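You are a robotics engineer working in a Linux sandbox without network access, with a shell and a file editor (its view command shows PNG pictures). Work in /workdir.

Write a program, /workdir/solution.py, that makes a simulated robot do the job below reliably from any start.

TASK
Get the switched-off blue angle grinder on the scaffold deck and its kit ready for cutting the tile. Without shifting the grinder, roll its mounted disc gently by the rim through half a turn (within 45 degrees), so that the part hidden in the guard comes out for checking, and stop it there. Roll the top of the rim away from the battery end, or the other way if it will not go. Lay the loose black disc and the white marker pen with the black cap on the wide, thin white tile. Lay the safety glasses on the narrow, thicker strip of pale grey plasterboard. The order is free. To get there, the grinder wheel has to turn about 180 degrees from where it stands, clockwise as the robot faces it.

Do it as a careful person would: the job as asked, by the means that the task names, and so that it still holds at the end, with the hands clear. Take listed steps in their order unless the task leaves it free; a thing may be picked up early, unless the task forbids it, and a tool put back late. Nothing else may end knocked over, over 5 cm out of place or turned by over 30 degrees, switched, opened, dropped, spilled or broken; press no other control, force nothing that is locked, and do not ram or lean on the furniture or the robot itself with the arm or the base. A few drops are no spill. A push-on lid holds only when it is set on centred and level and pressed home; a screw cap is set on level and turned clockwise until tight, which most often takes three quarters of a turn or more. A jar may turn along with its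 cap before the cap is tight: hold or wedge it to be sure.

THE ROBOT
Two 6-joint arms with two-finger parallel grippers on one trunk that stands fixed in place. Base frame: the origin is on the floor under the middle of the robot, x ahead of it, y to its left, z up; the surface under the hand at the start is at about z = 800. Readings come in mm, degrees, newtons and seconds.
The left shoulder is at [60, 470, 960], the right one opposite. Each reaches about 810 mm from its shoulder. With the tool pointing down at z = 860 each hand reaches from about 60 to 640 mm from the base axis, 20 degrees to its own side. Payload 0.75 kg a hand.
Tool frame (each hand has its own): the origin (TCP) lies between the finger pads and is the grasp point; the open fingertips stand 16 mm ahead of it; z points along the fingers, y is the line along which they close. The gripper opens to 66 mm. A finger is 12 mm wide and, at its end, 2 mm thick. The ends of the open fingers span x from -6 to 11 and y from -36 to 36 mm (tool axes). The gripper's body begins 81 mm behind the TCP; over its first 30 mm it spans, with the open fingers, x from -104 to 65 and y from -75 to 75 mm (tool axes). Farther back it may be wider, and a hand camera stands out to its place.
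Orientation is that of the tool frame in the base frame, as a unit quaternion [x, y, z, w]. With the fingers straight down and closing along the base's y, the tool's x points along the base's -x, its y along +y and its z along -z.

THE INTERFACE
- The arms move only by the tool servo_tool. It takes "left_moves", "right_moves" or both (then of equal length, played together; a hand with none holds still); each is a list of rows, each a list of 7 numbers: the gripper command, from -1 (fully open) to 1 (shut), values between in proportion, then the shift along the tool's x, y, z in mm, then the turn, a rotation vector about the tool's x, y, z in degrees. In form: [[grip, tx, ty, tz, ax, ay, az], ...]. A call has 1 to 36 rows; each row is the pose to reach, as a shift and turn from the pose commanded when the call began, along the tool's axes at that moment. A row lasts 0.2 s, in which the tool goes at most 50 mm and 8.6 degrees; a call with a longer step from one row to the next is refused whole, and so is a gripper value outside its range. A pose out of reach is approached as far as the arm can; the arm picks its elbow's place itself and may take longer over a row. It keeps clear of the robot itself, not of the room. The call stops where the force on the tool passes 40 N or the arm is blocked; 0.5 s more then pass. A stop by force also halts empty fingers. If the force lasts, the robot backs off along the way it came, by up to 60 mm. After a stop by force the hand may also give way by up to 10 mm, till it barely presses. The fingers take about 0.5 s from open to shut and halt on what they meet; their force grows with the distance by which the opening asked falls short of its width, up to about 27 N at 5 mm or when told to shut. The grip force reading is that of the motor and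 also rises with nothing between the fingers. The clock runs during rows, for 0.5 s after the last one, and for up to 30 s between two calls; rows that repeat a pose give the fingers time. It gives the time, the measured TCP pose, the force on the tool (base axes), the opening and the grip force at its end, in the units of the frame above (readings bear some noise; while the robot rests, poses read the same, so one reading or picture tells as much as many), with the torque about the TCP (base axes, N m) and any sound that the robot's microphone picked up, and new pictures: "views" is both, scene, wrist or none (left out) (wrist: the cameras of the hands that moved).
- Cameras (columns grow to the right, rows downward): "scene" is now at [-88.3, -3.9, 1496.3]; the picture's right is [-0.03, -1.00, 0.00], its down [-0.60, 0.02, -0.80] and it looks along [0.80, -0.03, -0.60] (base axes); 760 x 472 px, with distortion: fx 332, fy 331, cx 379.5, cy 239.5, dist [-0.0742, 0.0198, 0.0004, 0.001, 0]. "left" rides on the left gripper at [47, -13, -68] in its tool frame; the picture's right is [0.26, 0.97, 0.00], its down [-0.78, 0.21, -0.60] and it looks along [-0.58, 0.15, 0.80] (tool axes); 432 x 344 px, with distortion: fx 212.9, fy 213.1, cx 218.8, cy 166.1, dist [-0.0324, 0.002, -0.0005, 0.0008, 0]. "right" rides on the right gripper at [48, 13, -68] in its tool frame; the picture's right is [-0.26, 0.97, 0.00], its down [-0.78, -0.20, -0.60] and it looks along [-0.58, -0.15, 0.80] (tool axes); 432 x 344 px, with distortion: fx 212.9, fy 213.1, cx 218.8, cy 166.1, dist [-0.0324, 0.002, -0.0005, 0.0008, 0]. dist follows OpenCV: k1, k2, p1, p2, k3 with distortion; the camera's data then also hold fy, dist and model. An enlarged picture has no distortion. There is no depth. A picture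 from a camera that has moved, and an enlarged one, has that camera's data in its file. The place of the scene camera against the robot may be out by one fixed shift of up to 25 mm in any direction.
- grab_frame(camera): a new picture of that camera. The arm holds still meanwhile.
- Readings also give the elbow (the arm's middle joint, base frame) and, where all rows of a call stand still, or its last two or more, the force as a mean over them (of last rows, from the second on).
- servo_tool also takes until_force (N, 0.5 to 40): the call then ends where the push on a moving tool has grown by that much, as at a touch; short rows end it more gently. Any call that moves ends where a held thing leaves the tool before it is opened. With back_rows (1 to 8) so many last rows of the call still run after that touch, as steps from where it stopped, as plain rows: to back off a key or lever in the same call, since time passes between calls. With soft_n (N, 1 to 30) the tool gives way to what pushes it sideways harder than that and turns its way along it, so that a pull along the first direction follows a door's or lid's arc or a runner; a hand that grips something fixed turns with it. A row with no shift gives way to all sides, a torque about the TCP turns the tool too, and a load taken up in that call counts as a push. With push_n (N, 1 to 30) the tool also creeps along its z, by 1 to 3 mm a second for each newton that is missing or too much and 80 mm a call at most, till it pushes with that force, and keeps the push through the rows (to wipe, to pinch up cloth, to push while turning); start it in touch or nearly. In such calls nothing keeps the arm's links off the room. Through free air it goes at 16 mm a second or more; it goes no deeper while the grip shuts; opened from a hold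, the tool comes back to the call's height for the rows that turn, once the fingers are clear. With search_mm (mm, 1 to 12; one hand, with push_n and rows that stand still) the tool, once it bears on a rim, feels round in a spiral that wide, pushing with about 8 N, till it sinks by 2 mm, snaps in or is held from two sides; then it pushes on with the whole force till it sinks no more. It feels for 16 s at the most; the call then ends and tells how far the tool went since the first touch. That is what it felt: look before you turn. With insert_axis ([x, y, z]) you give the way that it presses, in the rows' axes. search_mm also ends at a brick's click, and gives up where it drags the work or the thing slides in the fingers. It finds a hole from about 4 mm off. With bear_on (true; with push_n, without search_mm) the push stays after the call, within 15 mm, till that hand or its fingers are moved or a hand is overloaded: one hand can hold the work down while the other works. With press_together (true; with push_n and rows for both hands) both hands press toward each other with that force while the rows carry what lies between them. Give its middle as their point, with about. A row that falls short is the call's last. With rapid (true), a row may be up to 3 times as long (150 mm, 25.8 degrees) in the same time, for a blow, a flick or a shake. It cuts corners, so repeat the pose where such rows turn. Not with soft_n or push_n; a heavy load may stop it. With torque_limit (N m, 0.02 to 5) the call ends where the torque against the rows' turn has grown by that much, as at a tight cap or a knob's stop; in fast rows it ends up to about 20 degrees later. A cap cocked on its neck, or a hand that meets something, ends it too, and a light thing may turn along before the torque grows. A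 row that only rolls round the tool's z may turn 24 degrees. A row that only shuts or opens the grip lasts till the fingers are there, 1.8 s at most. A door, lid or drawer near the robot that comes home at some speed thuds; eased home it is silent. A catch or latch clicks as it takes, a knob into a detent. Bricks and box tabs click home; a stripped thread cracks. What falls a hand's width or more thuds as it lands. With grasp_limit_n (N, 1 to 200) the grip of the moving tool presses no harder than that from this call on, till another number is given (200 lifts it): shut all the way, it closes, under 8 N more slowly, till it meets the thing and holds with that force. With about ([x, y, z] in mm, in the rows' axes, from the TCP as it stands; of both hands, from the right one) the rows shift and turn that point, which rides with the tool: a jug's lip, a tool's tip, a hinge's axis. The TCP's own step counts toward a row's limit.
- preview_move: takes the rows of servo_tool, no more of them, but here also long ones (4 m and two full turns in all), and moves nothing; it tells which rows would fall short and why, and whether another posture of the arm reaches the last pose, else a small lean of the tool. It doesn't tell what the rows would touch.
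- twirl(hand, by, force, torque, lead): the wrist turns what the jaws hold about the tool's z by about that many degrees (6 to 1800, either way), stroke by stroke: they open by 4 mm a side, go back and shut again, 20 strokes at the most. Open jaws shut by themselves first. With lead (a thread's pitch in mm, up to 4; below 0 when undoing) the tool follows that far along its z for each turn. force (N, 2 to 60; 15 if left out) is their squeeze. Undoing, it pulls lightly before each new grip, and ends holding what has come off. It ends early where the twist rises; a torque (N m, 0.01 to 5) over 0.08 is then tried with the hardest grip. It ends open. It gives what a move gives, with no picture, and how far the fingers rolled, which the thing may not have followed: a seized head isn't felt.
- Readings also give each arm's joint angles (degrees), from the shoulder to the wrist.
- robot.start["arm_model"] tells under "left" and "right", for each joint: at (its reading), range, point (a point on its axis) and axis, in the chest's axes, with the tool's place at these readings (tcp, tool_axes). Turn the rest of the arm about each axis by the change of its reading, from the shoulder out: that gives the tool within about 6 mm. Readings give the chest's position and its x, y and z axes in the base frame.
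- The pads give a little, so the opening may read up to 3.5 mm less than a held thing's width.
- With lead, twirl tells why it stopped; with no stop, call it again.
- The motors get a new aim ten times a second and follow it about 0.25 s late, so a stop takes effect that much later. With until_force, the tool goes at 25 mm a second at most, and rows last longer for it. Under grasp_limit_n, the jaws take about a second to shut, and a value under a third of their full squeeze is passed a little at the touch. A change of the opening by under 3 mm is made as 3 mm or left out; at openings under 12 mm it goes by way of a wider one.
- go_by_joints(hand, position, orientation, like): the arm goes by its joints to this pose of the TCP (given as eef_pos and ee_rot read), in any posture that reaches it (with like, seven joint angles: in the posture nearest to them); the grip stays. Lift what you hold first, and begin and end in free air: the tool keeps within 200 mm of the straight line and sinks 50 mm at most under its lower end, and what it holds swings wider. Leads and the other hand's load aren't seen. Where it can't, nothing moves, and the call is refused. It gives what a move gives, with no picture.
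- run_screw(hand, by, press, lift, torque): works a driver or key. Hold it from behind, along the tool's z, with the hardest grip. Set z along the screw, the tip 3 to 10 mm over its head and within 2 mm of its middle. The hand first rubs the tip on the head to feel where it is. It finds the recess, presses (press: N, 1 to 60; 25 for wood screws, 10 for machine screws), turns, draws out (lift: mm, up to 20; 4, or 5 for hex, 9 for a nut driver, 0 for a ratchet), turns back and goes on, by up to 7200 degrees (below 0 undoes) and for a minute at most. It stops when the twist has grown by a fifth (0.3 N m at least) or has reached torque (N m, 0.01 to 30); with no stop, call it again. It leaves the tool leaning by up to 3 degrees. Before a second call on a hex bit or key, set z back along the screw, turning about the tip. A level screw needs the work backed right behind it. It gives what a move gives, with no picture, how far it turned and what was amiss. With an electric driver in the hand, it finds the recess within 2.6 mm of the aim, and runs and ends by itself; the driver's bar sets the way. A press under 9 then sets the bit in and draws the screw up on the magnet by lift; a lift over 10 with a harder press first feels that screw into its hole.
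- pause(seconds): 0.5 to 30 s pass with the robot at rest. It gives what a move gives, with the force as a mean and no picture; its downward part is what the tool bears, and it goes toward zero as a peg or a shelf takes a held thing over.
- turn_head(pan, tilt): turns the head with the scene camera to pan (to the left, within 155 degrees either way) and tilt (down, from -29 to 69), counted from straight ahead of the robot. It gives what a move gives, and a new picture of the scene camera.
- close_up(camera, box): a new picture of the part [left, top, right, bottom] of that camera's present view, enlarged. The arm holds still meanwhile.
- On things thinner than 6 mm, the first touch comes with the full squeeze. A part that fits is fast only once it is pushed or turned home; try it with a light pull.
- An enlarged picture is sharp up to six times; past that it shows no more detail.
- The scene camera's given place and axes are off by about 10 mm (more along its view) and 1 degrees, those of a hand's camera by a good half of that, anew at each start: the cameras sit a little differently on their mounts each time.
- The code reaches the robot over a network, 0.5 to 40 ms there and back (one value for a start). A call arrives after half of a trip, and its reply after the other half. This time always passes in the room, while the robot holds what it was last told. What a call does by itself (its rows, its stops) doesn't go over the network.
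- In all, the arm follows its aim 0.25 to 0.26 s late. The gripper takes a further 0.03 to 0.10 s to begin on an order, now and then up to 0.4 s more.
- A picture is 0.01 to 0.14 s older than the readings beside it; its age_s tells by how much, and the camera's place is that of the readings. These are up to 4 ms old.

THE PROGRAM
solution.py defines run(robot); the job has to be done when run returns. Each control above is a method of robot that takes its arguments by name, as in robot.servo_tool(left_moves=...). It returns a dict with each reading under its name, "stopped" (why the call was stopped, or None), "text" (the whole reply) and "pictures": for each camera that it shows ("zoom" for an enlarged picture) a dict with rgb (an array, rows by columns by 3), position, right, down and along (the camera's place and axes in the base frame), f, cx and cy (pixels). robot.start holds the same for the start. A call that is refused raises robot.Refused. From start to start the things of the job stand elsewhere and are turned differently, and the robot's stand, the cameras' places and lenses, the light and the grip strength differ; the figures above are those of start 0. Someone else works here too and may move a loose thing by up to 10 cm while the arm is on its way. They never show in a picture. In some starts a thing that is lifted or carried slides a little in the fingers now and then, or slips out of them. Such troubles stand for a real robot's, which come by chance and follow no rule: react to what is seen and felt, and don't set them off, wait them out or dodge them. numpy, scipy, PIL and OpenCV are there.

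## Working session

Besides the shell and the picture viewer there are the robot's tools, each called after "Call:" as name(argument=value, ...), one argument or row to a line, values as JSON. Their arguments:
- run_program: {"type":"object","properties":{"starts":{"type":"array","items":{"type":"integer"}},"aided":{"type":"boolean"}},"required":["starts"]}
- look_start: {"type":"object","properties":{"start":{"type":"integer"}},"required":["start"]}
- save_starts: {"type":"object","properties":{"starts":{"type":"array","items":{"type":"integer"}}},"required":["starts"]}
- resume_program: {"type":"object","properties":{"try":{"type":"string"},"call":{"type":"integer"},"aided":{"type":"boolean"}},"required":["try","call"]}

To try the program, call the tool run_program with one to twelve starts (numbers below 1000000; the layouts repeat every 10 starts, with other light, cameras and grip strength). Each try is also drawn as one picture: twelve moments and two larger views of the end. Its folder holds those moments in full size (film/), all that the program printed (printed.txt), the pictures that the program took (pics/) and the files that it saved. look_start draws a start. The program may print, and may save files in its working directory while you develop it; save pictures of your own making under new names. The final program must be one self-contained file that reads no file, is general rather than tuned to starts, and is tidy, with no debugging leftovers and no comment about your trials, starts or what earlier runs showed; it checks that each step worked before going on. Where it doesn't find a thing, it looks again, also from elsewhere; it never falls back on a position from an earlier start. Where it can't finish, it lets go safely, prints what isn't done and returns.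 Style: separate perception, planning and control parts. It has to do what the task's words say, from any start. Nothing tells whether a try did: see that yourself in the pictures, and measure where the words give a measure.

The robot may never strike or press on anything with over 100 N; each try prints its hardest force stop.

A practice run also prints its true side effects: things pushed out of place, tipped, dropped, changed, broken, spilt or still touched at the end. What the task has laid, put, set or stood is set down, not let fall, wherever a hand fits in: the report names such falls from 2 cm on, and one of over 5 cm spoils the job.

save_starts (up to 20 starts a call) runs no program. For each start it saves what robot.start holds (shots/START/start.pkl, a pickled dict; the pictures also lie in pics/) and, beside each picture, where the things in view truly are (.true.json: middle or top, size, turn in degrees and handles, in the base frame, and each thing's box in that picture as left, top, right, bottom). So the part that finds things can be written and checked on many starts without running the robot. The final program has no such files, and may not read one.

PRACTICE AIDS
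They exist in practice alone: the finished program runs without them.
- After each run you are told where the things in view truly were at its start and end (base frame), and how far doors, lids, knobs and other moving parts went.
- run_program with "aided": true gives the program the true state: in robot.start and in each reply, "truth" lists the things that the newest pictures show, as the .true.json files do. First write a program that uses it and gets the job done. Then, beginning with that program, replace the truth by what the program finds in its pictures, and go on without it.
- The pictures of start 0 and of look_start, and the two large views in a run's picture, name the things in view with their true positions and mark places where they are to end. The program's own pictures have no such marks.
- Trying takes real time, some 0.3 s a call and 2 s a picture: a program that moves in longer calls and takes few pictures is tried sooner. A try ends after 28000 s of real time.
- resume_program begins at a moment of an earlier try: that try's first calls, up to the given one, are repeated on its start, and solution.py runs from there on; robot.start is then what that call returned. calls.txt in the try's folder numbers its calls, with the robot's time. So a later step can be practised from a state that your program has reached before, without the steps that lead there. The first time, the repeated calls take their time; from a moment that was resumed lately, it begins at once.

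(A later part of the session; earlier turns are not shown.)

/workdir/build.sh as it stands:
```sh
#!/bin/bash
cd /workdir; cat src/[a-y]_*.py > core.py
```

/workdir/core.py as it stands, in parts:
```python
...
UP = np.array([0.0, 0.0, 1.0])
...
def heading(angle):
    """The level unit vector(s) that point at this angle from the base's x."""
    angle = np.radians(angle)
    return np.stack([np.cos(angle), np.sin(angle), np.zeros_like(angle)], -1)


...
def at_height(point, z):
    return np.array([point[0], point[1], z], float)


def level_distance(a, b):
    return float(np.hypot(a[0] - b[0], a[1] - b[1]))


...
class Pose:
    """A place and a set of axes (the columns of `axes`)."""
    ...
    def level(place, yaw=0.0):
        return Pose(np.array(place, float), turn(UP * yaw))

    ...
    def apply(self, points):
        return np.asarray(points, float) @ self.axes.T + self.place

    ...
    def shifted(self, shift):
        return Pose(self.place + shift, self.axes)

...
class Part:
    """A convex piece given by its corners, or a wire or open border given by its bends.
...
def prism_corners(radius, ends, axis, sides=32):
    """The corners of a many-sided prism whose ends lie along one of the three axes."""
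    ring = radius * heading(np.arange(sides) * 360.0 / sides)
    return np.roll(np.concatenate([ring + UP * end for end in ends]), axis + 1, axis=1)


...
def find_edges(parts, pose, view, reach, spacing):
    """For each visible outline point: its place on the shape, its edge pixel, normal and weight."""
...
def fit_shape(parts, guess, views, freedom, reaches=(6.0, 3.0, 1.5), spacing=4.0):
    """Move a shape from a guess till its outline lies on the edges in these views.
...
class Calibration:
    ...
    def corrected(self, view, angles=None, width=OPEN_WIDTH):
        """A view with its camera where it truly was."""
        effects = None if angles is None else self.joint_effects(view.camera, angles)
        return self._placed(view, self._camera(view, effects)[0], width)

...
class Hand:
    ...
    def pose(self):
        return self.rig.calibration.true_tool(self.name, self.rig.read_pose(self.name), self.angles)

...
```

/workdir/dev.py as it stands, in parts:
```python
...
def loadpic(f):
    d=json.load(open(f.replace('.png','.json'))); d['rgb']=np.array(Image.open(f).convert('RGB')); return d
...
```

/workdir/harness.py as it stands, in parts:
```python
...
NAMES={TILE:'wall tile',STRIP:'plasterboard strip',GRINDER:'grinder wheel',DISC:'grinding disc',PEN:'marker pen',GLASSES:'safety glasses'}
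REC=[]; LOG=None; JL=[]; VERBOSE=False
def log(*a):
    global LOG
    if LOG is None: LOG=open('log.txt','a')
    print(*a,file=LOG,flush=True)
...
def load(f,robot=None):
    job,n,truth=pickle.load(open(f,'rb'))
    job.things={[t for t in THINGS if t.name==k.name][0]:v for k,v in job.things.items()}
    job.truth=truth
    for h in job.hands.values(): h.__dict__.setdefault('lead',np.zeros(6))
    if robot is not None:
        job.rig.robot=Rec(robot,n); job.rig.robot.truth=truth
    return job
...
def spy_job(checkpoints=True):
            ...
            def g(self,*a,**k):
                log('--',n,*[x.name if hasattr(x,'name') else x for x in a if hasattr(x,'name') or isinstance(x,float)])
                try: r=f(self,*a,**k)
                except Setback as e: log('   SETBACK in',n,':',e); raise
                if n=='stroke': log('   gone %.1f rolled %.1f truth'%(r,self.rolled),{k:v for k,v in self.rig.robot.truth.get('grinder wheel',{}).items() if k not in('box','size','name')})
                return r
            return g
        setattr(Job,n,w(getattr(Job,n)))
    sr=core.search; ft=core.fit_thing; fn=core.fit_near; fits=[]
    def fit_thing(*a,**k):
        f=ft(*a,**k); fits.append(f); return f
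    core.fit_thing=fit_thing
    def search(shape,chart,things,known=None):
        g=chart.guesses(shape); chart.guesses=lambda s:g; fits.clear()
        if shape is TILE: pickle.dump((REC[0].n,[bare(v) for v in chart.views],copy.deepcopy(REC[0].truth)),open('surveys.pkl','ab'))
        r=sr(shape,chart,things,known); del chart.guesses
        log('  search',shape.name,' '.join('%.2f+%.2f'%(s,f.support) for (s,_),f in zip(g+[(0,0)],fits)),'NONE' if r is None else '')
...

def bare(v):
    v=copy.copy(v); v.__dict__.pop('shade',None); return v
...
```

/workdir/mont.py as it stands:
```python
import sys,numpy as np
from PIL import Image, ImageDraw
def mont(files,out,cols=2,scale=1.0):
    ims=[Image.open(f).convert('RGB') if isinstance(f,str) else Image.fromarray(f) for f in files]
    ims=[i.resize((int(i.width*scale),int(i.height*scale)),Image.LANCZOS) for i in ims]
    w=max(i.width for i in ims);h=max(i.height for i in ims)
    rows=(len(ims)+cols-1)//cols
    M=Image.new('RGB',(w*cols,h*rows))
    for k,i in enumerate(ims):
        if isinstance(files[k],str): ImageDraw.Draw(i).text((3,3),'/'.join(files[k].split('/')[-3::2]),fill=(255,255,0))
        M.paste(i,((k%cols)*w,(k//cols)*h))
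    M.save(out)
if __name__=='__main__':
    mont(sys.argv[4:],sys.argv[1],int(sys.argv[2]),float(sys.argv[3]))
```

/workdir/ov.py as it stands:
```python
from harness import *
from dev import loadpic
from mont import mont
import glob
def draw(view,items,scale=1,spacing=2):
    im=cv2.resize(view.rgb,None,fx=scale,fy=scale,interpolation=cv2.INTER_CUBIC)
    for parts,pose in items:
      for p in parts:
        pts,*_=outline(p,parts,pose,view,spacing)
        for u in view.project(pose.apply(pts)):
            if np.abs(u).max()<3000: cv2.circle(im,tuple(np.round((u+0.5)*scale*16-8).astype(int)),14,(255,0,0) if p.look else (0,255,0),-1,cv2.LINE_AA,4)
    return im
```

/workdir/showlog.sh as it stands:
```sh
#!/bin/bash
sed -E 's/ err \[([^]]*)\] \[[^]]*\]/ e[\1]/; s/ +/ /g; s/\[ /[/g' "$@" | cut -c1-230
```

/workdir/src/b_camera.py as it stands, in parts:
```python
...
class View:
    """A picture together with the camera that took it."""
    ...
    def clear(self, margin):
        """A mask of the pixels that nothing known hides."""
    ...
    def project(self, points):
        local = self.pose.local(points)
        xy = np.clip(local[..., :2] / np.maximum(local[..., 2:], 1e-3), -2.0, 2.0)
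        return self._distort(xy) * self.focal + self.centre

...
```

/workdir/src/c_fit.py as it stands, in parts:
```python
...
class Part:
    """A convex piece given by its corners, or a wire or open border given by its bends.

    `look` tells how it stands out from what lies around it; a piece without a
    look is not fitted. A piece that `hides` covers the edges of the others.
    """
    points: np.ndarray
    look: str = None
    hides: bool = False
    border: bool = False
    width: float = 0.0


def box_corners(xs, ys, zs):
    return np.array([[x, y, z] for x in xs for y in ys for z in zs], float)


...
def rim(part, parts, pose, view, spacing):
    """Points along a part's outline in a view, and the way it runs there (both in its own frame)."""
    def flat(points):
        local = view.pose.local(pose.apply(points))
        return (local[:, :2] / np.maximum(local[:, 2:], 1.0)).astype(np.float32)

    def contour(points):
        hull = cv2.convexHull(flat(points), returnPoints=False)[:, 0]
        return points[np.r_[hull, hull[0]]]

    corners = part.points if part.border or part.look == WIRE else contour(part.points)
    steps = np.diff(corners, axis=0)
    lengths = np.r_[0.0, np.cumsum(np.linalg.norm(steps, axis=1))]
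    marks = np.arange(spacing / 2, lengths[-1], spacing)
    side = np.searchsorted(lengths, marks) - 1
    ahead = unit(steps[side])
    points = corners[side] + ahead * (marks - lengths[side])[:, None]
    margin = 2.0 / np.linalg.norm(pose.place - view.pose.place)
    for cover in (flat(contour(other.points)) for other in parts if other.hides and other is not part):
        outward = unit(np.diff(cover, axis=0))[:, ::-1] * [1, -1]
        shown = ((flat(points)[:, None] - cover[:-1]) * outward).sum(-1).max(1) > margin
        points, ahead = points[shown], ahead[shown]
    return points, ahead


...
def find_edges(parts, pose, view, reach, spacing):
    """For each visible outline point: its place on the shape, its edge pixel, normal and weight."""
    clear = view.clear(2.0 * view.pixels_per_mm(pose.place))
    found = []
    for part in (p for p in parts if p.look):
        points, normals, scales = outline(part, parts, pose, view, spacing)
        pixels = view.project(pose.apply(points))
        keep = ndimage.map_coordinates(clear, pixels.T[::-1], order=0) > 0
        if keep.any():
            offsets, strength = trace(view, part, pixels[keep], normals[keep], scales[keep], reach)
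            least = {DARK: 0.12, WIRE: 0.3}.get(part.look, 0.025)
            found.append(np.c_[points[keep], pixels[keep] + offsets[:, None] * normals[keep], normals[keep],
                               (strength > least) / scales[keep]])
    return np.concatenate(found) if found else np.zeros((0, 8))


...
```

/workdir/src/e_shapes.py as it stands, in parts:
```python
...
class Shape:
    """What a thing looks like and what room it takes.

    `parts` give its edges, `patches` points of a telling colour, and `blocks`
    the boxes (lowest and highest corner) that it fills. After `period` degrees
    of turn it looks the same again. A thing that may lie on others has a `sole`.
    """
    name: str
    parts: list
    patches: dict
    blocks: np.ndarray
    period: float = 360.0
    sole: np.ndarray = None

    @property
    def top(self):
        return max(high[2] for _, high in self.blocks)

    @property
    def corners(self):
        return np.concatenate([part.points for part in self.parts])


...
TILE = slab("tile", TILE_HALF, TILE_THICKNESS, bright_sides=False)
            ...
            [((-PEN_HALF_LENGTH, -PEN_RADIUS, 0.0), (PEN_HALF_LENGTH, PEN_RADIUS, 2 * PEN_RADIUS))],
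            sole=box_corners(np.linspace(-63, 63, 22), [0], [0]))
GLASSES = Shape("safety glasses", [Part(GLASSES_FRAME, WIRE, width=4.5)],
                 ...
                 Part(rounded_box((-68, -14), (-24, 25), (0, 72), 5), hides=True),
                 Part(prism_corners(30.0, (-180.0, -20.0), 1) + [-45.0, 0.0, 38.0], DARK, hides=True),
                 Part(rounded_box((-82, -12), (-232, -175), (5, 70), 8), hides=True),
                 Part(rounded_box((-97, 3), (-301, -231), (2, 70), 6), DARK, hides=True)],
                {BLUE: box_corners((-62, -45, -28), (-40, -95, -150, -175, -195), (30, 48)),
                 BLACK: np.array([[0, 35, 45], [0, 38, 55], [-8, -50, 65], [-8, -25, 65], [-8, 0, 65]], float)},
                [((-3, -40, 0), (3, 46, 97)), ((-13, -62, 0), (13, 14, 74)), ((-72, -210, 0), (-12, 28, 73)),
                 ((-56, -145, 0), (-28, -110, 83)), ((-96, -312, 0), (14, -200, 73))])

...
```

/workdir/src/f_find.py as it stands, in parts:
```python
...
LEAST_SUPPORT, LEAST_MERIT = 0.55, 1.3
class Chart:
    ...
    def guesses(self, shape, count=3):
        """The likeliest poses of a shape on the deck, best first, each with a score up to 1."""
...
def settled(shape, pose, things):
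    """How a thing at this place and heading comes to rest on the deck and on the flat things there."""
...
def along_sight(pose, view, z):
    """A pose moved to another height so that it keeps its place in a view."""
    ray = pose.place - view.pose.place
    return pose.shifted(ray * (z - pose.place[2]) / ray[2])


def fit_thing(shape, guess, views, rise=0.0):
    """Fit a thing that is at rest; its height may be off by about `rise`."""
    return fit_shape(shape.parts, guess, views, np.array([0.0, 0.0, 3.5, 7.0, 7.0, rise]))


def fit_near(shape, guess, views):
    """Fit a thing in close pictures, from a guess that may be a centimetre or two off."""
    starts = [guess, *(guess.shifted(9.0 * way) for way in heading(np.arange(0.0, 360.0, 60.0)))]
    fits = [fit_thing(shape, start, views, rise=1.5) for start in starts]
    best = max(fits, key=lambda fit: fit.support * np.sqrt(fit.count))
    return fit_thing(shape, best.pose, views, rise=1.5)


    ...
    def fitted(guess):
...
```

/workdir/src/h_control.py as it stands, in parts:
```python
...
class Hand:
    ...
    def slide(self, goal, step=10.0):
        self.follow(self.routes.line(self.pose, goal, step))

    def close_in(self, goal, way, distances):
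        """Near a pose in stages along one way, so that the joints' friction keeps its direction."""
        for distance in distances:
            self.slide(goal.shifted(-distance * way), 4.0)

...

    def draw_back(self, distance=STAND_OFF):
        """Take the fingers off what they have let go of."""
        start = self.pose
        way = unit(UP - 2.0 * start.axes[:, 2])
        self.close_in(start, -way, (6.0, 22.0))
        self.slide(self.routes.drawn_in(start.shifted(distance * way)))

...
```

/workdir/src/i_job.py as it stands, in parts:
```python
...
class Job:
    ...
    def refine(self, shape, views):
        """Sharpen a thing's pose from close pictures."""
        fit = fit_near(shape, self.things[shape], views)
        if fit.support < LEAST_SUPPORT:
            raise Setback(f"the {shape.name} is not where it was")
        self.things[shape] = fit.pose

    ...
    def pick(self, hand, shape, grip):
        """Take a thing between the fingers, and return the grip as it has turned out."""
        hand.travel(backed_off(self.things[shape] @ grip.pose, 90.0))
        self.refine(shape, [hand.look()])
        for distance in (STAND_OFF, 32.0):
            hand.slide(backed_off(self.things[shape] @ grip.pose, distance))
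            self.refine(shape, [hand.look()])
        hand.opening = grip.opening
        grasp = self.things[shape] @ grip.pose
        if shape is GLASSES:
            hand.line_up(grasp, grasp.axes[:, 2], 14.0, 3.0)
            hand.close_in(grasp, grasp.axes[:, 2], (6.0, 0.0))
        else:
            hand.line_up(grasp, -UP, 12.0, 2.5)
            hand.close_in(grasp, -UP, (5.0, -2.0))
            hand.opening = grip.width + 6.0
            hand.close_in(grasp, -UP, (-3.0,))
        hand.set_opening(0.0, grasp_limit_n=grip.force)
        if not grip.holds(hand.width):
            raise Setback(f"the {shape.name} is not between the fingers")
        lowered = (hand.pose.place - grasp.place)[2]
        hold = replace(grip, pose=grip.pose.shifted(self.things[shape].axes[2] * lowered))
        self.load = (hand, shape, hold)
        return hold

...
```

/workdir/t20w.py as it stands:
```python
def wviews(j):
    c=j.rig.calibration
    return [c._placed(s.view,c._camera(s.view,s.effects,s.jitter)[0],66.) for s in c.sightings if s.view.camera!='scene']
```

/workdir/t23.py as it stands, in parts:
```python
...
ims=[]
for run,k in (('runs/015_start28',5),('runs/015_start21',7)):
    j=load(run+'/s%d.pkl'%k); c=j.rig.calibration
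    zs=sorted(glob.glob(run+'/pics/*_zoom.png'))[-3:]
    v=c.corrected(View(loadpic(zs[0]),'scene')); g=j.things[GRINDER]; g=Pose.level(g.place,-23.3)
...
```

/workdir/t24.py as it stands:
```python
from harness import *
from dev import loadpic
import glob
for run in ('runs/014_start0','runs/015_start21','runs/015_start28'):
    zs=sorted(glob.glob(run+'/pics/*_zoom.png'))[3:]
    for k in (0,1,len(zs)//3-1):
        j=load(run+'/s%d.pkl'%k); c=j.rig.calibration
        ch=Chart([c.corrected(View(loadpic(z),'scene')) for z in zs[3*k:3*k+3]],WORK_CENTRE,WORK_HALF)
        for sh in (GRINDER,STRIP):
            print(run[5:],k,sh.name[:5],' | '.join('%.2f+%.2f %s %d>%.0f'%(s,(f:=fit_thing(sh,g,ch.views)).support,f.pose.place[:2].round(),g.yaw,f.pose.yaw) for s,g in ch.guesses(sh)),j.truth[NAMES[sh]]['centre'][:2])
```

View /workdir/tmp/m.png

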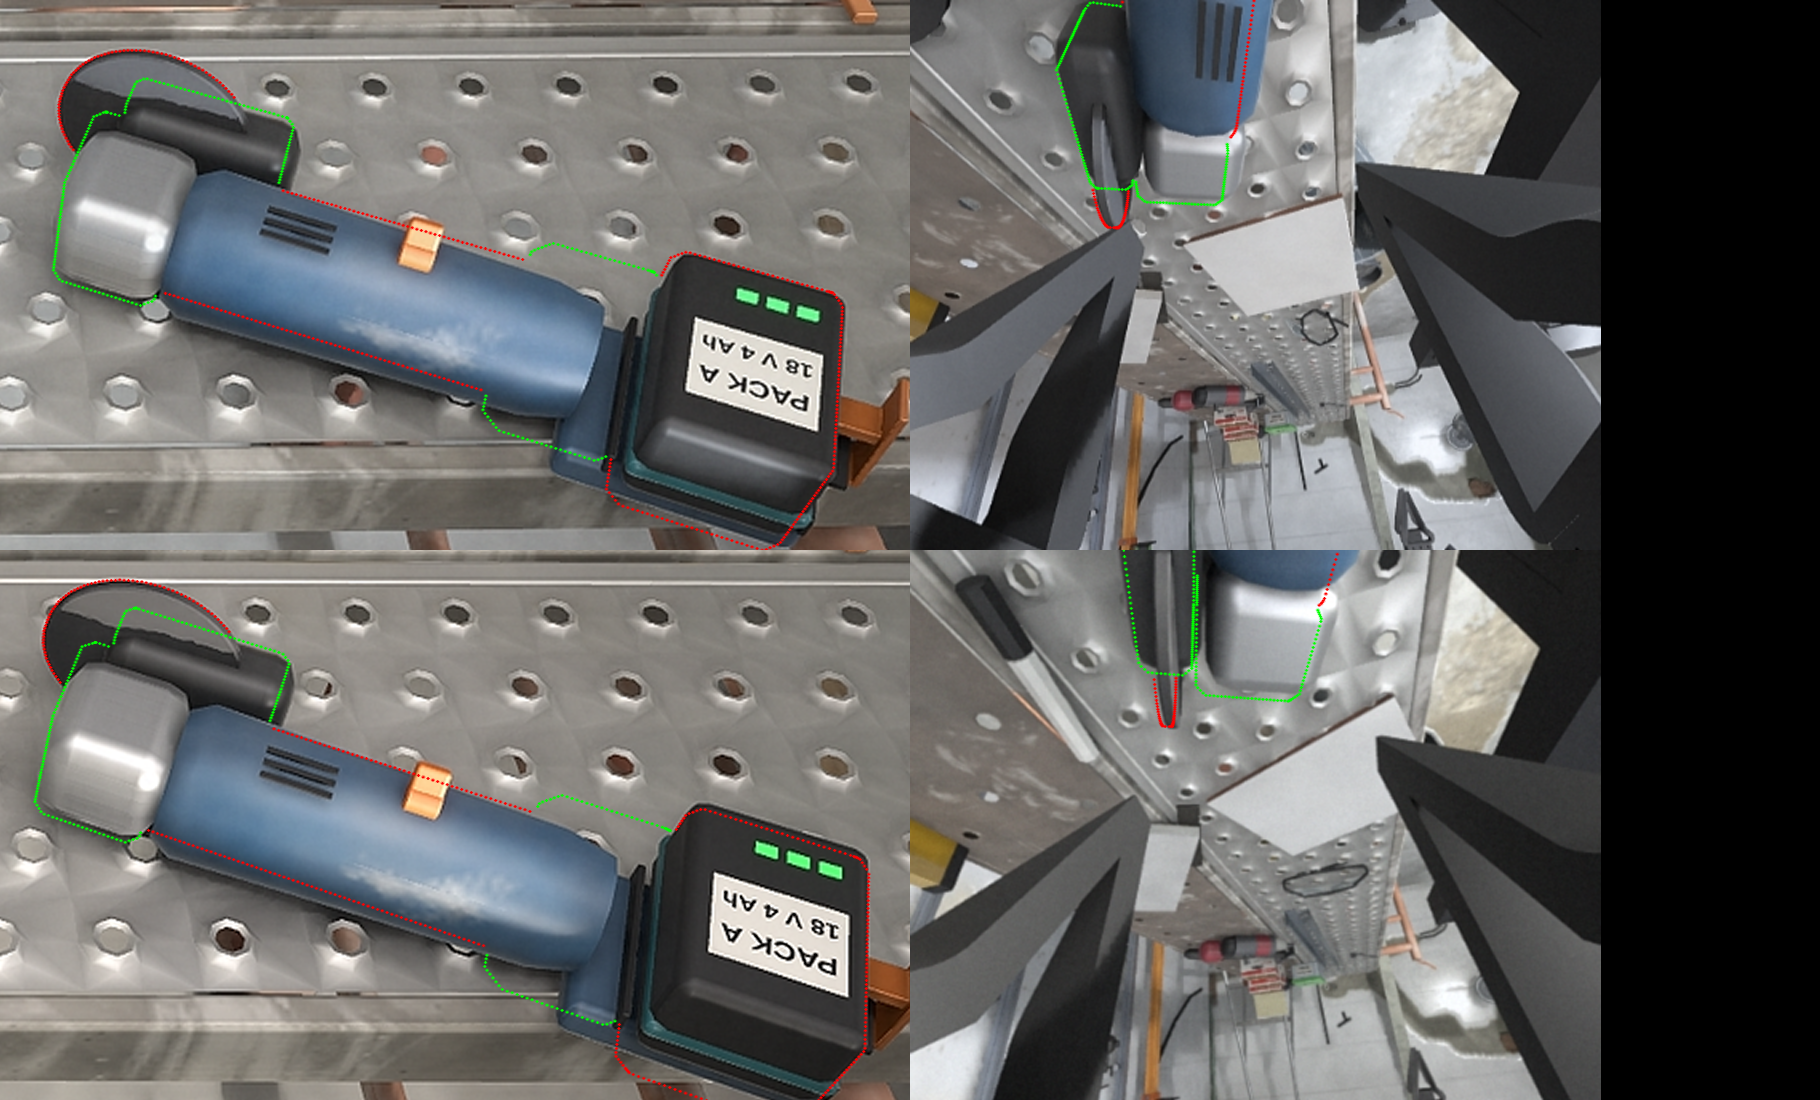

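```bash
cd /workdir && cat > t25.py <<'EOF'
from ov import *
from t20w import *
from scipy.optimize import least_squares
sets=[]
for run,k in (('runs/015_start28',5),('runs/015_start21',7),('runs/014_start0',5)):
    j=load(run+'/s%d.pkl'%k); c=j.rig.calibration
    zs=sorted(glob.glob(run+'/pics/*_zoom.png'))[-3:]
    H=[c.corrected(View(loadpic(z),'scene')) for z in zs[:2]]
    W=[v for v in wviews(j) if v.camera=='right' and level_distance(v.pose.place,j.things[GRINDER].apply([-40,-60,0]))<170 and v.pose.place[2]>960]
    g=Pose.level(j.things[GRINDER].place,-23.3)
    for V in (H,W):
        f=fit_shape(GRINDER.parts[:3]+[replace(GRINDER.parts[3],look=None)],g,V,np.array([0,0,0.3,5,5,0.]))
        sets.append((V,f.pose)); print(len(V),f.pose.place,f.pose.yaw,f.support)
def parts(p):
    P=list(GRINDER.parts); P[0]=replace(P[0],look=None); P[5]=replace(P[5],look=None)
    P[3]=Part(prism_corners(p[2],(-180.,-20.),1)+[p[0],0,p[1]],DARK,hides=True); return P
def score(p):
    out=[]
    for V,g in sets:
        e=np.concatenate([find_edges(parts(p),g,v,3.0,4.0) for v in V]); m=np.concatenate([((v.project(g.apply(x[:,:3]))-x[:,3:5])*x[:,5:7]).sum(1)*x[:,7] for v in V for x in [find_edges(parts(p),g,v,3.0,4.0)]])
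        out.append(np.mean((e[:,7]>0)*np.exp(-m**2/2)) if len(e) else 0)
    return out
R=sorted(((np.mean(s:=score(p)),p,np.round(s,2)) for p in itertools.product((-51,-49,-47,-45),(34,36,38),(31,32.5,34,35.5))),key=lambda r:-r[0])
for r in R[:6]: print(r)
EOF
python3 t25.py
```

```text
2 [ 481.97 -151.26  798.67] -23.569286548095942 1.0
12 [ 481.33 -150.46  798.67] -22.356920944915313 1.0
2 [ 435.18 -194.05  798.53] -22.75730856931254 1.0
13 [ 434.05 -193.33  798.53] -21.14948201537391 0.992619926199262
2 [ 485.59 -196.44  799.35] -23.072413855869883 1.0
11 [ 484.92 -196.25  799.35] -22.430625005008494 0.9771689497716894
(np.float64(0.4152599207439089), (-49, 38, 32.5), array([0.54, 0.18, 0.56, 0.26, 0.59, 0.37]))
(np.float64(0.4013126608292521), (-51, 36, 34), array([0.45, 0.37, 0.47, 0.35, 0.44, 0.31]))
(np.float64(0.39511793679956203), (-51, 34, 35.5), array([0.54, 0.25, 0.48, 0.26, 0.55, 0.29]))
(np.float64(0.39089285682894354), (-51, 34, 34), array([0.47, 0.41, 0.42, 0.35, 0.41, 0.3 ]))
(np.float64(0.3903333209105366), (-51, 38, 32.5), array([0.45, 0.41, 0.41, 0.34, 0.43, 0.31]))
(np.float64(0.37770314560352464), (-49, 38, 31), array([0.5 , 0.2 , 0.55, 0.25, 0.51, 0.25]))
```

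```bash
cd /workdir && python3 - <<'EOF'
def sub(f,a,b,cnt=1):
    s=open(f).read(); assert a in s,(f,a); open(f,'w').write(s.replace(a,b,cnt))
sub('src/c_fit.py','''    `look` tells how it stands out from what lies around it; a piece without a
    look is not fitted. A piece that `hides` covers the edges of the others.
''','''    `look` tells how it stands out from what lies around it. A `rough` piece helps
    to find a thing and hides edges of the other pieces, but is not fitted.
''')
sub('src/c_fit.py','hides: bool = False','rough: bool = False')
sub('src/c_fit.py','if other.hides and','if other.rough and')
sub('src/c_fit.py','for part in (p for p in parts if p.look):','for part in (p for p in parts if not p.rough):')
s=open('src/e_shapes.py').read()
s=s.replace('hides=True','rough=True').replace("prism_corners(30.0, (-180.0, -20.0), 1) + [-45.0, 0.0, 38.0]","prism_corners(33.0, (-180.0, -20.0), 1) + [-49.0, 0.0, 37.0]").replace("(-301, -231), (2, 70), 6)","(-301, -231), (8, 70), 6)")
s=s.replace("(-62, -45, -28), (-40, -95, -150, -175, -195), (30, 48)","(-66, -49, -32), (-40, -95, -150, -175, -195), (30, 48)")
s=s.replace("((-72, -210, 0), (-12, 28, 73))","((-82, -210, 0), (-12, 28, 73))").replace("((-96, -312, 0), (14, -200, 73))","((-100, -335, 0), (8, -200, 73))")
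open('src/e_shapes.py','w').write(s)

sub('src/e_shapes.py','''A thing that may lie on others has a `sole`.
''','''A thing that may lie on others has a `sole`.
    `rise` is how far its size in a close picture is trusted to correct its height.
''')
sub('src/e_shapes.py','''    sole: np.ndarray = None
''','''    sole: np.ndarray = None
    rise: float = 1.5
''')
sub('src/e_shapes.py','''sole=box_corners(np.linspace(-63, 63, 22), [0], [0]))''','''sole=box_corners(np.linspace(-63, 63, 22), [0], [0]), rise=0.0)''')

s=open('src/f_find.py').read()
s=s[:s.index("def fit_near")]+'''def fit_near(shape, guess, views, rise=0.0):
    """Fit a thing from a guess that may be a centimetre or two off."""
    starts = [guess, *(guess.shifted(9.0 * way) for way in heading(np.arange(0.0, 360.0, 60.0)))]
    fits = [fit_thing(shape, start, views, rise) for start in starts]
    best = max(fits, key=lambda fit: fit.support * np.sqrt(fit.count))
    return fit_thing(shape, best.pose, views, rise)


def search(shape, chart, things, known=None):
    """Where a chart shows a thing, or None; `known` is where it was last."""
    def at_rest(guess):
        if shape.sole is None:
            return guess if known is None else along_sight(guess, chart.views[0], known.place[2])
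        for _ in range(2):
            rest = settled(shape, guess, things)
            guess = Pose(along_sight(guess, chart.views[0], rest.place[2]).place, rest.axes)
        return guess

    found = []
    for score, guess in chart.guesses(shape):
        fit = fit_near(shape, at_rest(guess), chart.views)
        if score + fit.support > LEAST_MERIT:
            nearby = known is not None and level_distance(fit.pose.place, known.place) < 120.0
            found.append((score + fit.support + 0.3 * nearby, fit.pose))
    if known is not None and (fit := fit_thing(shape, at_rest(known), chart.views)).support > LEAST_SUPPORT:
        found.append((0.7 + fit.support, fit.pose))
    return max(found, key=lambda entry: entry[0])[1] if found else None


'''
open('src/f_find.py','w').write(s)
sub('src/i_job.py','fit_near(shape, self.things[shape], views)','fit_near(shape, self.things[shape], views, shape.rise)')

sub('src/h_control.py','''    def draw_back(self''','''    def touch_down(self, goal):
        """Lower the tool to a pose on the deck, and on till the deck stops it."""
        self.close_in(goal, -UP, (5.0,))
        for depth in (1.5, 5.0, 8.5):
            self.close_in(goal, -UP, (-depth,))
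            if self.pose.place[2] - goal.place[2] + depth > 2.5:
                return

    def draw_back(self''')
sub('src/i_job.py','''            hand.close_in(grasp, -UP, (5.0, -2.0))
            hand.opening = grip.width + 6.0
            hand.close_in(grasp, -UP, (-3.0,))
''','''            hand.touch_down(grasp)
            hand.opening = grip.width + 6.0
            hand.slide(Pose(at_height(grasp.place, hand.pose.place[2] - 2.0), grasp.axes))
''')
sub('src/i_job.py','''        lowered = (hand.pose.place - grasp.place)[2]
        hold = replace(grip, pose=grip.pose.shifted(self.things[shape].axes[2] * lowered))
''','''        higher = (hand.pose.place - grasp.place)[2]
        hold = replace(grip, pose=grip.pose.shifted(self.things[shape].axes[2] * min(higher, 1.0)))
''')

s=open('harness.py').read()
a=s.index("    sr=core.search"); b=s.index("def bare")
s=s[:a]+'''    sr=core.search; fn=core.fit_near; fits=[]
    def search(shape,chart,things,known=None):
        g=chart.guesses(shape); chart.guesses=lambda s:g; fits.clear()
        if shape is TILE: pickle.dump((REC[0].n,[bare(v) for v in chart.views],copy.deepcopy(REC[0].truth)),open('surveys.pkl','ab'))
        r=sr(shape,chart,things,known); del chart.guesses
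        log('  search',shape.name[:5],' '.join('%.2f+%.2f'%(s,f.support) for (s,_),f in zip(g,fits)),'NONE' if r is None else '')
        return r
    core.search=search
    def fit_near(shape,guess,views,*rise):
        f=fn(shape,guess,views,*rise); fits.append(f); t=REC[0].truth.get(NAMES[shape])
        if rise:
            pickle.dump((REC[0].n,shape.name,guess,[bare(v) for v in views],f,t),open('near.pkl','ab'))
            log('   near',shape.name[:5],'moved',f.pose.place-guess.place,round(f.pose.yaw-guess.yaw),'z %.1f sup %.2f n%d'%(f.pose.place[2],f.support,f.count),'d',(f.pose.place-t['centre'])[:2] if t else '')
        return f
    core.fit_near=fit_near
'''+s[b:]
open('harness.py','w').write(s)
EOF
./build.sh; sed -i 's/(f:=fit_thing(sh,g,ch.views))/(f:=fit_near(sh,g,ch.views))/' t24.py; time python3 t24.py
```

```text
014_start0 0 grind 0.85+1.00 [ 489. -199.] -19>-23 | 0.82+1.00 [ 489. -199.] -23>-23 | 0.80+0.55 [ 303. -400.] 156>153 [485.0, -198.0]
014_start0 0 plast 0.91+0.56 [688. 130.] 59>59 | 0.64+0.43 [456. -65.] 176>177 | 0.62+0.43 [362.  37.] 88>87 [673.0, 128.0]
014_start0 1 grind 0.82+0.70 [ 494. -200.] -23>-14 | 0.80+0.54 [ 302. -399.] 156>155 | 0.68+0.68 [ 543. -238.] -32>-15 [485.0, -198.0]
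014_start0 1 plast 0.91+0.56 [688. 131.] 59>59 | 0.64+0.41 [456. -65.] 176>177 | 0.62+0.44 [362.  37.] 88>88 [673.0, 128.0]
014_start0 5 grind 0.83+1.00 [ 485. -196.] -19>-23 | 0.79+0.53 [ 286. -392.] 156>177 | 0.67+0.48 [ 257. -364.] 140>137 [485.0, -198.0]
014_start0 5 plast 0.69+0.77 [678. 132.] 59>59 | 0.54+0.48 [ 644. -169.] 92>90 | 0.54+0.81 [253. -58.] 92>90 [673.0, 128.0]
015_start21 0 grind 0.87+0.83 [ 435. -193.] -19>-23 | 0.76+0.48 [ 252. -400.] 160>167 | 0.76+0.68 [ 239. -394.] 156>-179 [435.0, -198.0]
015_start21 0 plast 0.94+0.96 [624. 137.] 59>60 | 0.63+0.42 [384.  98.] 24>23 | 0.59+0.44 [440.  16.] 112>113 [623.0, 128.0]
015_start21 1 grind 0.87+0.83 [ 434. -193.] -19>-23 | 0.76+0.68 [ 237. -393.] 156>-179 | 0.76+0.52 [ 253. -399.] 160>163 [435.0, -198.0]
015_start21 1 plast 0.93+0.92 [622. 137.] 59>60 | 0.59+0.53 [584. 368.] 92>91 | 0.57+0.40 [322.  -8.] 116>117 [623.0, 128.0]
015_start21 7 grind 0.86+1.00 [ 434. -194.] -19>-23 | 0.76+0.55 [ 249. -400.] 160>168 | 0.64+0.67 [ 303. -421.] -176>-174 [436.0, -198.0]
015_start21 7 plast 0.73+0.79 [621. 135.] 59>60 | 0.59+0.53 [584. 368.] 92>91 | 0.57+0.50 [584. 332.] 92>91 [623.0, 128.0]
015_start28 0 grind 0.84+1.00 [ 483. -152.] -19>-24 | 0.78+0.55 [ 293. -358.] 156>165 | 0.73+0.44 [ 297. -298.] 152>154 [485.0, -148.0]
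015_start28 0 plast 0.88+0.84 [683. 174.] 59>58 | 0.63+0.40 [359.  52.] 92>90 | 0.61+0.39 [452. 158.] 8>5 [673.0, 178.0]
015_start28 1 grind 0.84+1.00 [ 481. -151.] -23>-24 | 0.78+0.66 [ 293. -357.] 156>165 | 0.73+0.48 [ 296. -297.] 152>155 [485.0, -148.0]
015_start28 1 plast 0.88+0.94 [680. 175.] 59>58 | 0.63+0.48 [451. 158.] 8>5 | 0.57+0.56 [351. 149.] 4>5 [673.0, 178.0]
015_start28 5 grind 0.84+1.00 [ 481. -151.] -23>-24 | 0.78+0.43 [ 290. -345.] 156>161 | 0.73+0.41 [ 297. -299.] 152>153 [485.0, -148.0]
015_start28 5 plast 0.69+0.76 [675. 174.] 59>59 | 0.55+0.79 [249. -47.] 88>90 | 0.55+0.43 [ 641. -127.] 92>90 [673.0, 178.0]
real	1m10.018s
user	1m8.463s
sys	0m0.457s
```

```bash
cd /workdir && python3 - <<'EOF'
s=open('src/e_shapes.py').read()
a="BLACK: np.array([[0, 35, 45], [0, 38, 55], [-8, -50, 65], [-8, -25, 65], [-8, 0, 65]], float)},"
assert a in s
s=s.replace(a,"""BLACK: np.r_[box_corners([-8], (-50, -25, 0), [65]), box_corners((-88, -6), (-242, -266, -290), [64])]},""")
open('src/e_shapes.py','w').write(s)
EOF
./build.sh; sed -i 's/for sh in (GRINDER,STRIP)/for sh in (GRINDER,)/; s/for k in (0,1,len(zs)\/\/3-1)/for k in (0,1)/' t24.py; python3 t24.py
```

```text
014_start0 0 grind 0.85+1.00 [ 489. -199.] -19>-23 | 0.69+0.43 [ 293. -392.] 152>163 | 0.60+0.35 [ 502. -249.] -44>-32 [485.0, -198.0]
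014_start0 1 grind 0.83+0.70 [ 494. -200.] -23>-14 | 0.70+0.69 [ 543. -238.] -32>-15 | 0.69+0.50 [ 296. -405.] 156>169 [485.0, -198.0]
015_start21 0 grind 0.87+0.83 [ 435. -193.] -19>-23 | 0.66+0.52 [ 250. -399.] 164>171 | 0.65+0.55 [ 251. -400.] 156>168 [435.0, -198.0]
015_start21 1 grind 0.87+0.83 [ 434. -193.] -19>-23 | 0.66+0.79 [ 235. -405.] 164>-167 | 0.66+0.60 [ 250. -399.] 156>167 [435.0, -198.0]
015_start28 0 grind 0.84+1.00 [ 483. -152.] -19>-24 | 0.69+0.55 [ 295. -358.] 160>162 | 0.62+0.43 [ 494. -194.] -40>-31 [485.0, -148.0]
015_start28 1 grind 0.84+1.00 [ 481. -151.] -23>-24 | 0.68+0.66 [ 293. -357.] 156>165 | 0.63+0.32 [ 269. -380.] 160>156 [485.0, -148.0]
```

Call:
run_program(
  starts=[22,23,29],
  aided=true,
)

```text
start 22: the program ran to its end; ended at 422 s after 237 calls; force stops 0; side effects: none; picture: runs/016_start22/film.png
truly, at the start (base frame, mm): grinder wheel middle [435.0, -148.0, 851.0], turned to -0.0 degrees (shut 0.0, open 360.0); grinding disc middle [522.0, -277.0, 803.0], turned 30.0 degrees; wall tile middle [362.0, 92.0, 803.0], turned 106.0 degrees; marker pen middle [560.0, -66.0, 809.0], turned -36.0 degrees; safety glasses middle [373.0, 349.0, 813.0], turned 118.0 degrees; plasterboard strip middle [623.0, 178.0, 810.0], turned -122.0 degrees; angle grinder switch middle [344.0, -248.0, 877.0], turned to -0.0 degrees (shut 0.0, open 60.0); angle grinder middle [346.0, -267.0, 836.0], turned 67.0 degrees; battery pack middle [286.0, -373.0, 845.0], turned 67.0 degrees; pack A catch middle [266.0, -422.0, 844.0], turned to -0.0 degrees (shut 0.0, open 28.0); steel square middle [610.0, 86.0, 802.0], turned -22.0 degrees; tape measure middle [655.0, -304.0, 818.0], turned -40.0 degrees
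truly, at the end (base frame, mm): grinder wheel middle [435.0, -148.0, 851.0], turned to 191.8 degrees (shut 0.0, open 360.0); grinding disc middle [338.0, 67.0, 810.0], turned -45.0 degrees; wall tile middle [362.0, 92.0, 803.0], turned 106.0 degrees; marker pen middle [430.0, 113.0, 816.0], turned -74.0 degrees; safety glasses middle [611.0, 183.0, 829.0], turned 57.0 degrees; plasterboard strip middle [623.0, 178.0, 810.0], turned -122.0 degrees; pack A catch middle [266.0, -422.0, 844.0], turned to -0.0 degrees (shut 0.0, open 28.0); battery pack middle [286.0, -373.0, 845.0], turned 67.0 degrees; angle grinder switch middle [345.0, -248.0, 877.0], turned to -0.0 degrees (shut 0.0, open 60.0); cordless screwdriver chuck middle [546.0, 628.0, 824.0], turned to -0.0 degrees (shut 0.0, open 360.0); screwdriver direction switch middle [618.0, 581.0, 855.0], turned to -0.0 degrees (shut 0.0, open 60.0); angle grinder middle [346.0, -267.0, 836.0], turned 67.0 degrees; long stud offcut middle [464.0, 813.0, 815.0], turned -89.0 degrees; carpenter pencil middle [630.0, -550.0, 803.0], turned 0.0 degrees; cordless screwdriver middle [644.0, 593.0, 824.0], turned 144.0 degrees
truly, parts that move: grinder wheel turns from 0 (shut) to 360 (open) degrees: -0 at the start, -0.1 to 191.8 on the way, 191.8 at the end; angle grinder switch turns from 0 (shut) to 60 (open) degrees: -0 at the start, -0 to -0 on the way, -0 at the end; pack A catch turns from 0 (shut) to 28 (open) degrees: -0 at the start, -0 to -0 on the way, -0 at the end; cordless screwdriver chuck turns from 0 (shut) to 360 (open) degrees: -0 at the start, -0 to -0 on the way, -0 at the end; screwdriver direction switch turns from 0 (shut) to 60 (open) degrees: -0 at the start, -0 to -0 on the way, -0 at the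 end
Setback: the marker pen is not where it was.
Done: all three things are laid, and the wheel has turned by 179 degrees.

start 23: the program ran to its end; ended at 395 s after 222 calls; force stops 0; side effects: none; picture: runs/016_start23/film.png
truly, at the start (base frame, mm): grinder wheel middle [485.0, -198.0, 851.0], turned to -0.0 degrees (shut 0.0, open 360.0); grinding disc middle [572.0, -327.0, 803.0], turned 30.0 degrees; wall tile middle [407.0, -32.0, 803.0], turned 95.0 degrees; marker pen middle [626.0, -63.0, 809.0], turned -155.0 degrees; safety glasses middle [464.0, 259.0, 813.0], turned -45.0 degrees; plasterboard strip middle [673.0, 128.0, 810.0], turned -122.0 degrees; angle grinder switch middle [394.0, -298.0, 877.0], turned to -0.0 degrees (shut 0.0, open 60.0); angle grinder middle [396.0, -317.0, 836.0], turned 67.0 degrees; battery pack middle [336.0, -423.0, 845.0], turned 67.0 degrees; pack A catch middle [316.0, -472.0, 844.0], turned to -0.0 degrees (shut 0.0, open 28.0); steel square middle [660.0, 36.0, 802.0], turned -22.0 degrees
truly, at the end (base frame, mm): grinder wheel middle [484.0, -197.0, 851.0], turned to 193.2 degrees (shut 0.0, open 360.0); grinding disc middle [440.0, -12.0, 810.0], turned -58.0 degrees; wall tile middle [410.0, -30.0, 803.0], turned 94.0 degrees; marker pen middle [338.0, -48.0, 816.0], turned -86.0 degrees; safety glasses middle [671.0, 135.0, 829.0], turned 56.0 degrees; plasterboard strip middle [673.0, 128.0, 810.0], turned -122.0 degrees; pack A catch middle [316.0, -472.0, 844.0], turned to -0.0 degrees (shut 0.0, open 28.0); battery pack middle [336.0, -423.0, 845.0], turned 67.0 degrees; angle grinder switch middle [394.0, -298.0, 877.0], turned to -0.0 degrees (shut 0.0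, open 60.0); angle grinder middle [396.0, -317.0, 836.0], turned 67.0 degrees; cordless screwdriver chuck middle [596.0, 578.0, 824.0], turned to -0.0 degrees (shut 0.0, open 360.0); long stud offcut middle [514.0, 763.0, 815.0], turned -89.0 degrees; screwdriver direction switch middle [668.0, 531.0, 855.0], turned to -0.0 degrees (shut 0.0, open 60.0)
truly, parts that move: grinder wheel turns from 0 (shut) to 360 (open) degrees: -0 at the start, -0 to 193.2 on the way, 193.2 at the end; angle grinder switch turns from 0 (shut) to 60 (open) degrees: -0 at the start, -0 to -0 on the way, -0 at the end; pack A catch turns from 0 (shut) to 28 (open) degrees: -0 at the start, -0 to -0 on the way, -0 at the end; cordless screwdriver chuck turns from 0 (shut) to 360 (open) degrees: -0 at the start, -0 to -0 on the way, -0 at the end; screwdriver direction switch turns from 0 (shut) to 60 (open) degrees: -0 at the start, -0 to -0 on the way, -0 at the end
Done: all three things are laid, and the wheel has turned by 180 degrees.

start 29: the program ran to its end; ended at 396 s after 222 calls; force stops 0; side effects: none; picture: runs/016_start29/film.png
truly, at the start (base frame, mm): grinder wheel middle [435.0, -148.0, 851.0], turned to -0.0 degrees (shut 0.0, open 360.0); grinding disc middle [522.0, -277.0, 803.0], turned 30.0 degrees; wall tile middle [369.0, 81.0, 803.0], turned -105.0 degrees; marker pen middle [619.0, -55.0, 809.0], turned 152.0 degrees; safety glasses middle [373.0, 295.0, 813.0], turned 137.0 degrees; plasterboard strip middle [623.0, 178.0, 810.0], turned -122.0 degrees; angle grinder switch middle [344.0, -248.0, 877.0], turned to -0.0 degrees (shut 0.0, open 60.0); angle grinder middle [346.0, -267.0, 836.0], turned 67.0 degrees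; battery pack middle [286.0, -373.0, 845.0], turned 67.0 degrees; pack A catch middle [266.0, -422.0, 844.0], turned to -0.0 degrees (shut 0.0, open 28.0); steel square middle [610.0, 86.0, 802.0], turned -22.0 degrees; tape measure middle [655.0, -304.0, 818.0], turned -40.0 degrees
truly, at the end (base frame, mm): grinder wheel middle [435.0, -148.0, 851.0], turned to 184.2 degrees (shut 0.0, open 360.0); grinding disc middle [334.0, 75.0, 810.0], turned -46.0 degrees; wall tile middle [369.0, 81.0, 803.0], turned -105.0 degrees; marker pen middle [438.0, 65.0, 816.0], turned -104.0 degrees; safety glasses middle [610.0, 184.0, 829.0], turned 64.0 degrees; plasterboard strip middle [623.0, 178.0, 810.0], turned -122.0 degrees; pack A catch middle [266.0, -422.0, 844.0], turned to -0.0 degrees (shut 0.0, open 28.0); battery pack middle [287.0, -373.0, 845.0], turned 67.0 degrees; angle grinder switch middle [345.0, -248.0, 877.0], turned to -0.0 degrees (shut 0.0, open 60.0); cordless screwdriver chuck middle [546.0, 628.0, 824.0], turned to -0.0 degrees (shut 0.0, open 360.0); angle grinder middle [347.0, -267.0, 836.0], turned 67.0 degrees; screwdriver direction switch middle [618.0, 581.0, 855.0], turned to -0.0 degrees (shut 0.0, open 60.0); long stud offcut middle [464.0, 813.0, 815.0], turned -89.0 degrees; carpenter pencil middle [630.0, -550.0, 803.0], turned 0.0 degrees
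truly, parts that move: grinder wheel turns from 0 (shut) to 360 (open) degrees: -0 at the start, -0.6 to 184.2 on the way, 184.2 at the end; angle grinder switch turns from 0 (shut) to 60 (open) degrees: -0 at the start, -0 to -0 on the way, -0 at the end; pack A catch turns from 0 (shut) to 28 (open) degrees: -0 at the start, -0 to -0 on the way, -0 at the end; cordless screwdriver chuck turns from 0 (shut) to 360 (open) degrees: -0 at the start, -0 to -0 on the way, -0 at the end; screwdriver direction switch turns from 0 (shut) to 60 (open) degrees: -0 at the start, -0 to -0 on the way, -0 at the end
Done: all three things are laid, and the wheel has turned by 179 degrees.
```

```bash
cd /workdir && cat > brief.sh <<'EOF'
#!/bin/bash
# short digest of a run's log
for d in "$@"; do echo "##### $d"; ./showlog.sh $d/log.txt | awk '
/^===== survey/{n++; next}
/^(tile|plaster|grinder|loose|marker|safety)/{ if(n==1) {sub(/ \[.* d /," "); printf "%s | ",$0}; next}
/^ undone/{ if(n==1) print ""; next}
/^ search/{ split($3,a,"+"); if(a[1]+a[2]<1.55||/NONE/) printf "%s;",$0; next}
/^ near/{ printf "%s z%s s%s %s;",$2,$(NF-6),$(NF-4),$(NF-1) $NF; next}
/^ #/{ if(/stopped|blocked/) print; else if(/ n3 tip [^e]* F/ && ($(NF-2)>11)) {print ""; print prev2; print prev; print}; prev2=prev; prev=$0; next}
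/^saved|^-- (pick|carry|set_down|stroke|study)/{next}
/^ gone/{ match($0,/now.: [-0-9.]*/); printf "%s/%s ",$4,substr($0,RSTART+6,RLENGTH-6); next}
{print}'; echo; done
EOF
./brief.sh runs/016_start2{2,3,9} | cut -c1-400
```

```text
##### runs/016_start22
tile [-2.1 2.6] | plasterboard strip [9.2 7.6] | grinder [2.6 2.5] | loose disc [6.5 1.5] | marker pen [5.2 4. ] | safety glasses [-3.3 4.1] | 
-- see_to loose disc
tile z802.5 s0.92 [0.13.4];loose z799.3 s0.72 [1.42.1];loose z799.6 s0.82 [0.82.3];loose z799.9 s0.83 [0.72.3];
 #66 r n2 tip [531.1 -306.9 801.3] e[-0.3 0.2 5.7] F [-22. -7. 14.] w 61.9 0.0 slack 81 
 #67 r n1 tip [531.3 -306.8 801.4] e[-0.1 0.3 2.1] F [-7. -1. 20.] w 55.8 4.2 slack 81 
 #68 r n3 tip [532.2 -306.4 801.3] F [-15. -4. 18.] w 48.3 27.6 slack 81 
-- see_to marker pen
tile z800.9 s0.96 [-2.22.8];marke z800.0 s0.83 [1.12.8];marke z800.0 s0.33 [53.63.7]; SETBACK in pick : the marker pen is not where it was
 SETBACK in see_to : the marker pen is not where it was
-- let_go
-- see_to marker pen
tile z801.0 s0.99 [-1.73.7];marke z800.0 s0.86 [1.71.7];marke z800.0 s0.84 [1.92.4];marke z800.0 s0.80 [-0.74.3];
 #120 l n3 tip [464.1 -42.5 805.6] e[-0.4 1.6 3.2] F [-6. 8. 7.] w 36.0 0.1 slack 38 
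 #121 l n1 tip [465.2 -43.7 805. ] e[0.6 0.3 1.4] F [-9. 11. 9.] w 24.1 0.1 slack 39 
 #122 l n3 tip [466.7 -45.7 804.8] F [-6. 6. 8.] w 15.6 27.8 slack 38 
-- see_to safety glasses
plast z805.7 s0.96 [-5.4.];safet z800.4 s0.88 [-6.73.7];safet z800.0 s0.91 [-5.93.8];safet z800.6 s0.93 [-5.93.9];
 #154 l n2 tip [382.4 374. 821. ] e[1.3 -0.4 0.7] F [-9. 4. 6.] w 24.1 0.1 slack 323 
 #155 l n2 tip [384.5 375.9 816.1] e[0.6 -0.4 0.8] F [1. -3. 6.] w 24.1 0.2 slack 325 
 #156 l n3 tip [384.6 377.4 815.4] F [2. -1. 6.] w 4.4 14.9 slack 325 
 search plast 0.70+0.81 0.55+0.47 0.55+0.62 ;-- see_to grinder
grind z798.9 s0.99 [-0.13.2];36.9/39.3 75.1/80.2 112.9/120.0 150.1/160.2 178.6/191.8  search plast 0.70+0.81 0.55+0.48 0.54+0.62 ;
##### runs/016_start23
tile [-4.1 -0.6] | plasterboard strip [5.9 -0.3] | grinder [-3.6 -1.3] | loose disc [-2.6 -2.6] | marker pen [-0.7 -2.1] | safety glasses [-0.9 2.4] | 
-- see_to loose disc
tile z798.9 s0.87 [-3.7-0.1];loose z798.8 s0.76 [-3.8-1.1];loose z800.0 s0.84 [-4.3-0.8];loose z800.5 s0.90 [-4.-1.];
 #64 r n2 tip [576.6 -360.2 802.6] e[-0.1 0.2 3.3] F [-14. -3. 6.] w 62.0 0.1 slack 71 
 #65 r n1 tip [577.2 -361.1 802.6] e[0.5 -0.7 2. ] F [-25. -4. 8.] w 54.0 0.0 slack 70 
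 #66 r n3 tip [578.2 -361.8 802.7] F [-18. -4. 8.] w 48.0 29.4 slack 69 
-- see_to marker pen
tile z799.0 s0.89 [-3.8-2.8];marke z800.0 s0.86 [-9.2-3.5];marke zsup sn92 -1.];marke z800.0 s0.70 [6.21.9];
 #102 r n3 tip [634.5 -58.6 808.4] e[-0.2 0.8 5.3] F [-18. -13. 7.] w 35.8 0.0 slack 21 
 #103 r n1 tip [636. -59.5 807.9] e[1.2 -0. 1.6] F [-27. -20. 6.] w 23.8 0.2 slack 18 
 #104 r n3 tip [636.2 -59.7 807.7] F [-22. -17. 5.] w 16.4 28.9 slack 18 
-- see_to safety glasses
plast zsup sn213 -3.];safet z800.8 s0.94 [-4.23.2];safet z802.8 s0.88 [-5.4.3];safet z802.9 s0.84 [-5.54.3];
 #138 l n2 tip [450.4 238.5 822.4] e[-0.1 -0. -0.4] F [8. -2. 2.] w 24.2 0.1 slack 106 
 #139 l n2 tip [448.7 235.5 819.8] e[0.6 -0.1 1.6] F [4. -0. 5.] w 24.2 0.1 slack 107 
 #140 l n3 tip [446.3 234.8 817. ] F [-6. 1. 2.] w 5.2 14.9 slack 108 
 search plast 0.67+0.82 0.55+0.47 0.54+0.42 ;-- see_to grinder
grind z798.8 s0.99 [-5.9-0.3];35.4/40.2 73.5/80.1 111.5/120.3 146.7/158.8 179.6/193.2  search plast 0.67+0.82 0.55+0.47 0.54+0.43 ;
##### runs/016_start29
tile [7.2 -2. ] | plasterboard strip [16.1 -3.3] | grinder [5. -3.5] | loose disc [6. -6.6] | marker pen [9.7 -5.7] | safety glasses [8.7 -2.1] | 
-- see_to loose disc
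tile z802.0 s0.97 [8.1-3.1];loose z799.6 s0.81 [0.8-7.7];loose z800.1 s0.87 [0.2-7.4];loose z799.7 s0.87 [0.3-6.9];
 #65 r n2 tip [529.9 -316.6 800.4] e[0.3 -0. 4.9] F [4. 2. 18.] w 62.1 0.1 slack 85 
 #66 r n1 tip [530.4 -316.6 800.4] e[0.7 0. 2. ] F [2. -1. 19.] w 55.4 4.4 slack 86 
 #67 r n3 tip [531.2 -315.7 800.6] F [-2. -2. 17.] w 48.3 33.1 slack 85 
-- see_to marker pen
tile z800.8 s0.94 [4.4-4.5];marke z800.0 s0.89 [3.4-7.5];marke z800.0 s0.87 [4.1-7.7];marke z800.0 s0.88 [3.4-7.8];
 #104 r n2 tip [595. -42.8 810.3] e[1.7 2.1 5.8] F [-25. -23. 4.] w 30.1 1.0 slack 22 
 #105 r n1 tip [594. -43.8 809.2] e[0.6 1.1 0.9] F [26. 23. -2.] w 23.7 0.0 slack 24 
 #106 r n3 tip [594. -43.2 811.1] F [21. 19. 0.] w 16.6 33.2 slack 23 
-- see_to safety glasses
plast z807.3 s0.84 [3.9-4.4];safet z800.1 s0.74 [4.3-4.4];safet z800.1 s0.81 [3.6-4.2];safet z799.9 s0.77 [4.-4.3];
 #139 l n2 tip [401. 298.1 819.5] e[-0.5 -0.7 0.2] F [-0. -2. 6.] w 23.7 0.0 slack 244 
 #140 l n2 tip [405.3 301.7 814.2] e[1.2 0.5 -0.2] F [1. -2. 5.] w 23.7 0.0 slack 244 
 #141 l n3 tip [406. 301.9 813.9] F [-3. 3. 4.] w 3.8 15.5 slack 245 
 search plast 0.68+0.84 0.55+0.48 0.54+0.48 ;-- see_to grinder
grind z799.8 s1.00 [0.6-4.5];34.9/36.0 72.0/73.5 108.6/111.4 144.5/148.5 178.8/184.2  search plast 0.68+0.84 0.55+0.43 0.54+0.41 ;
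```

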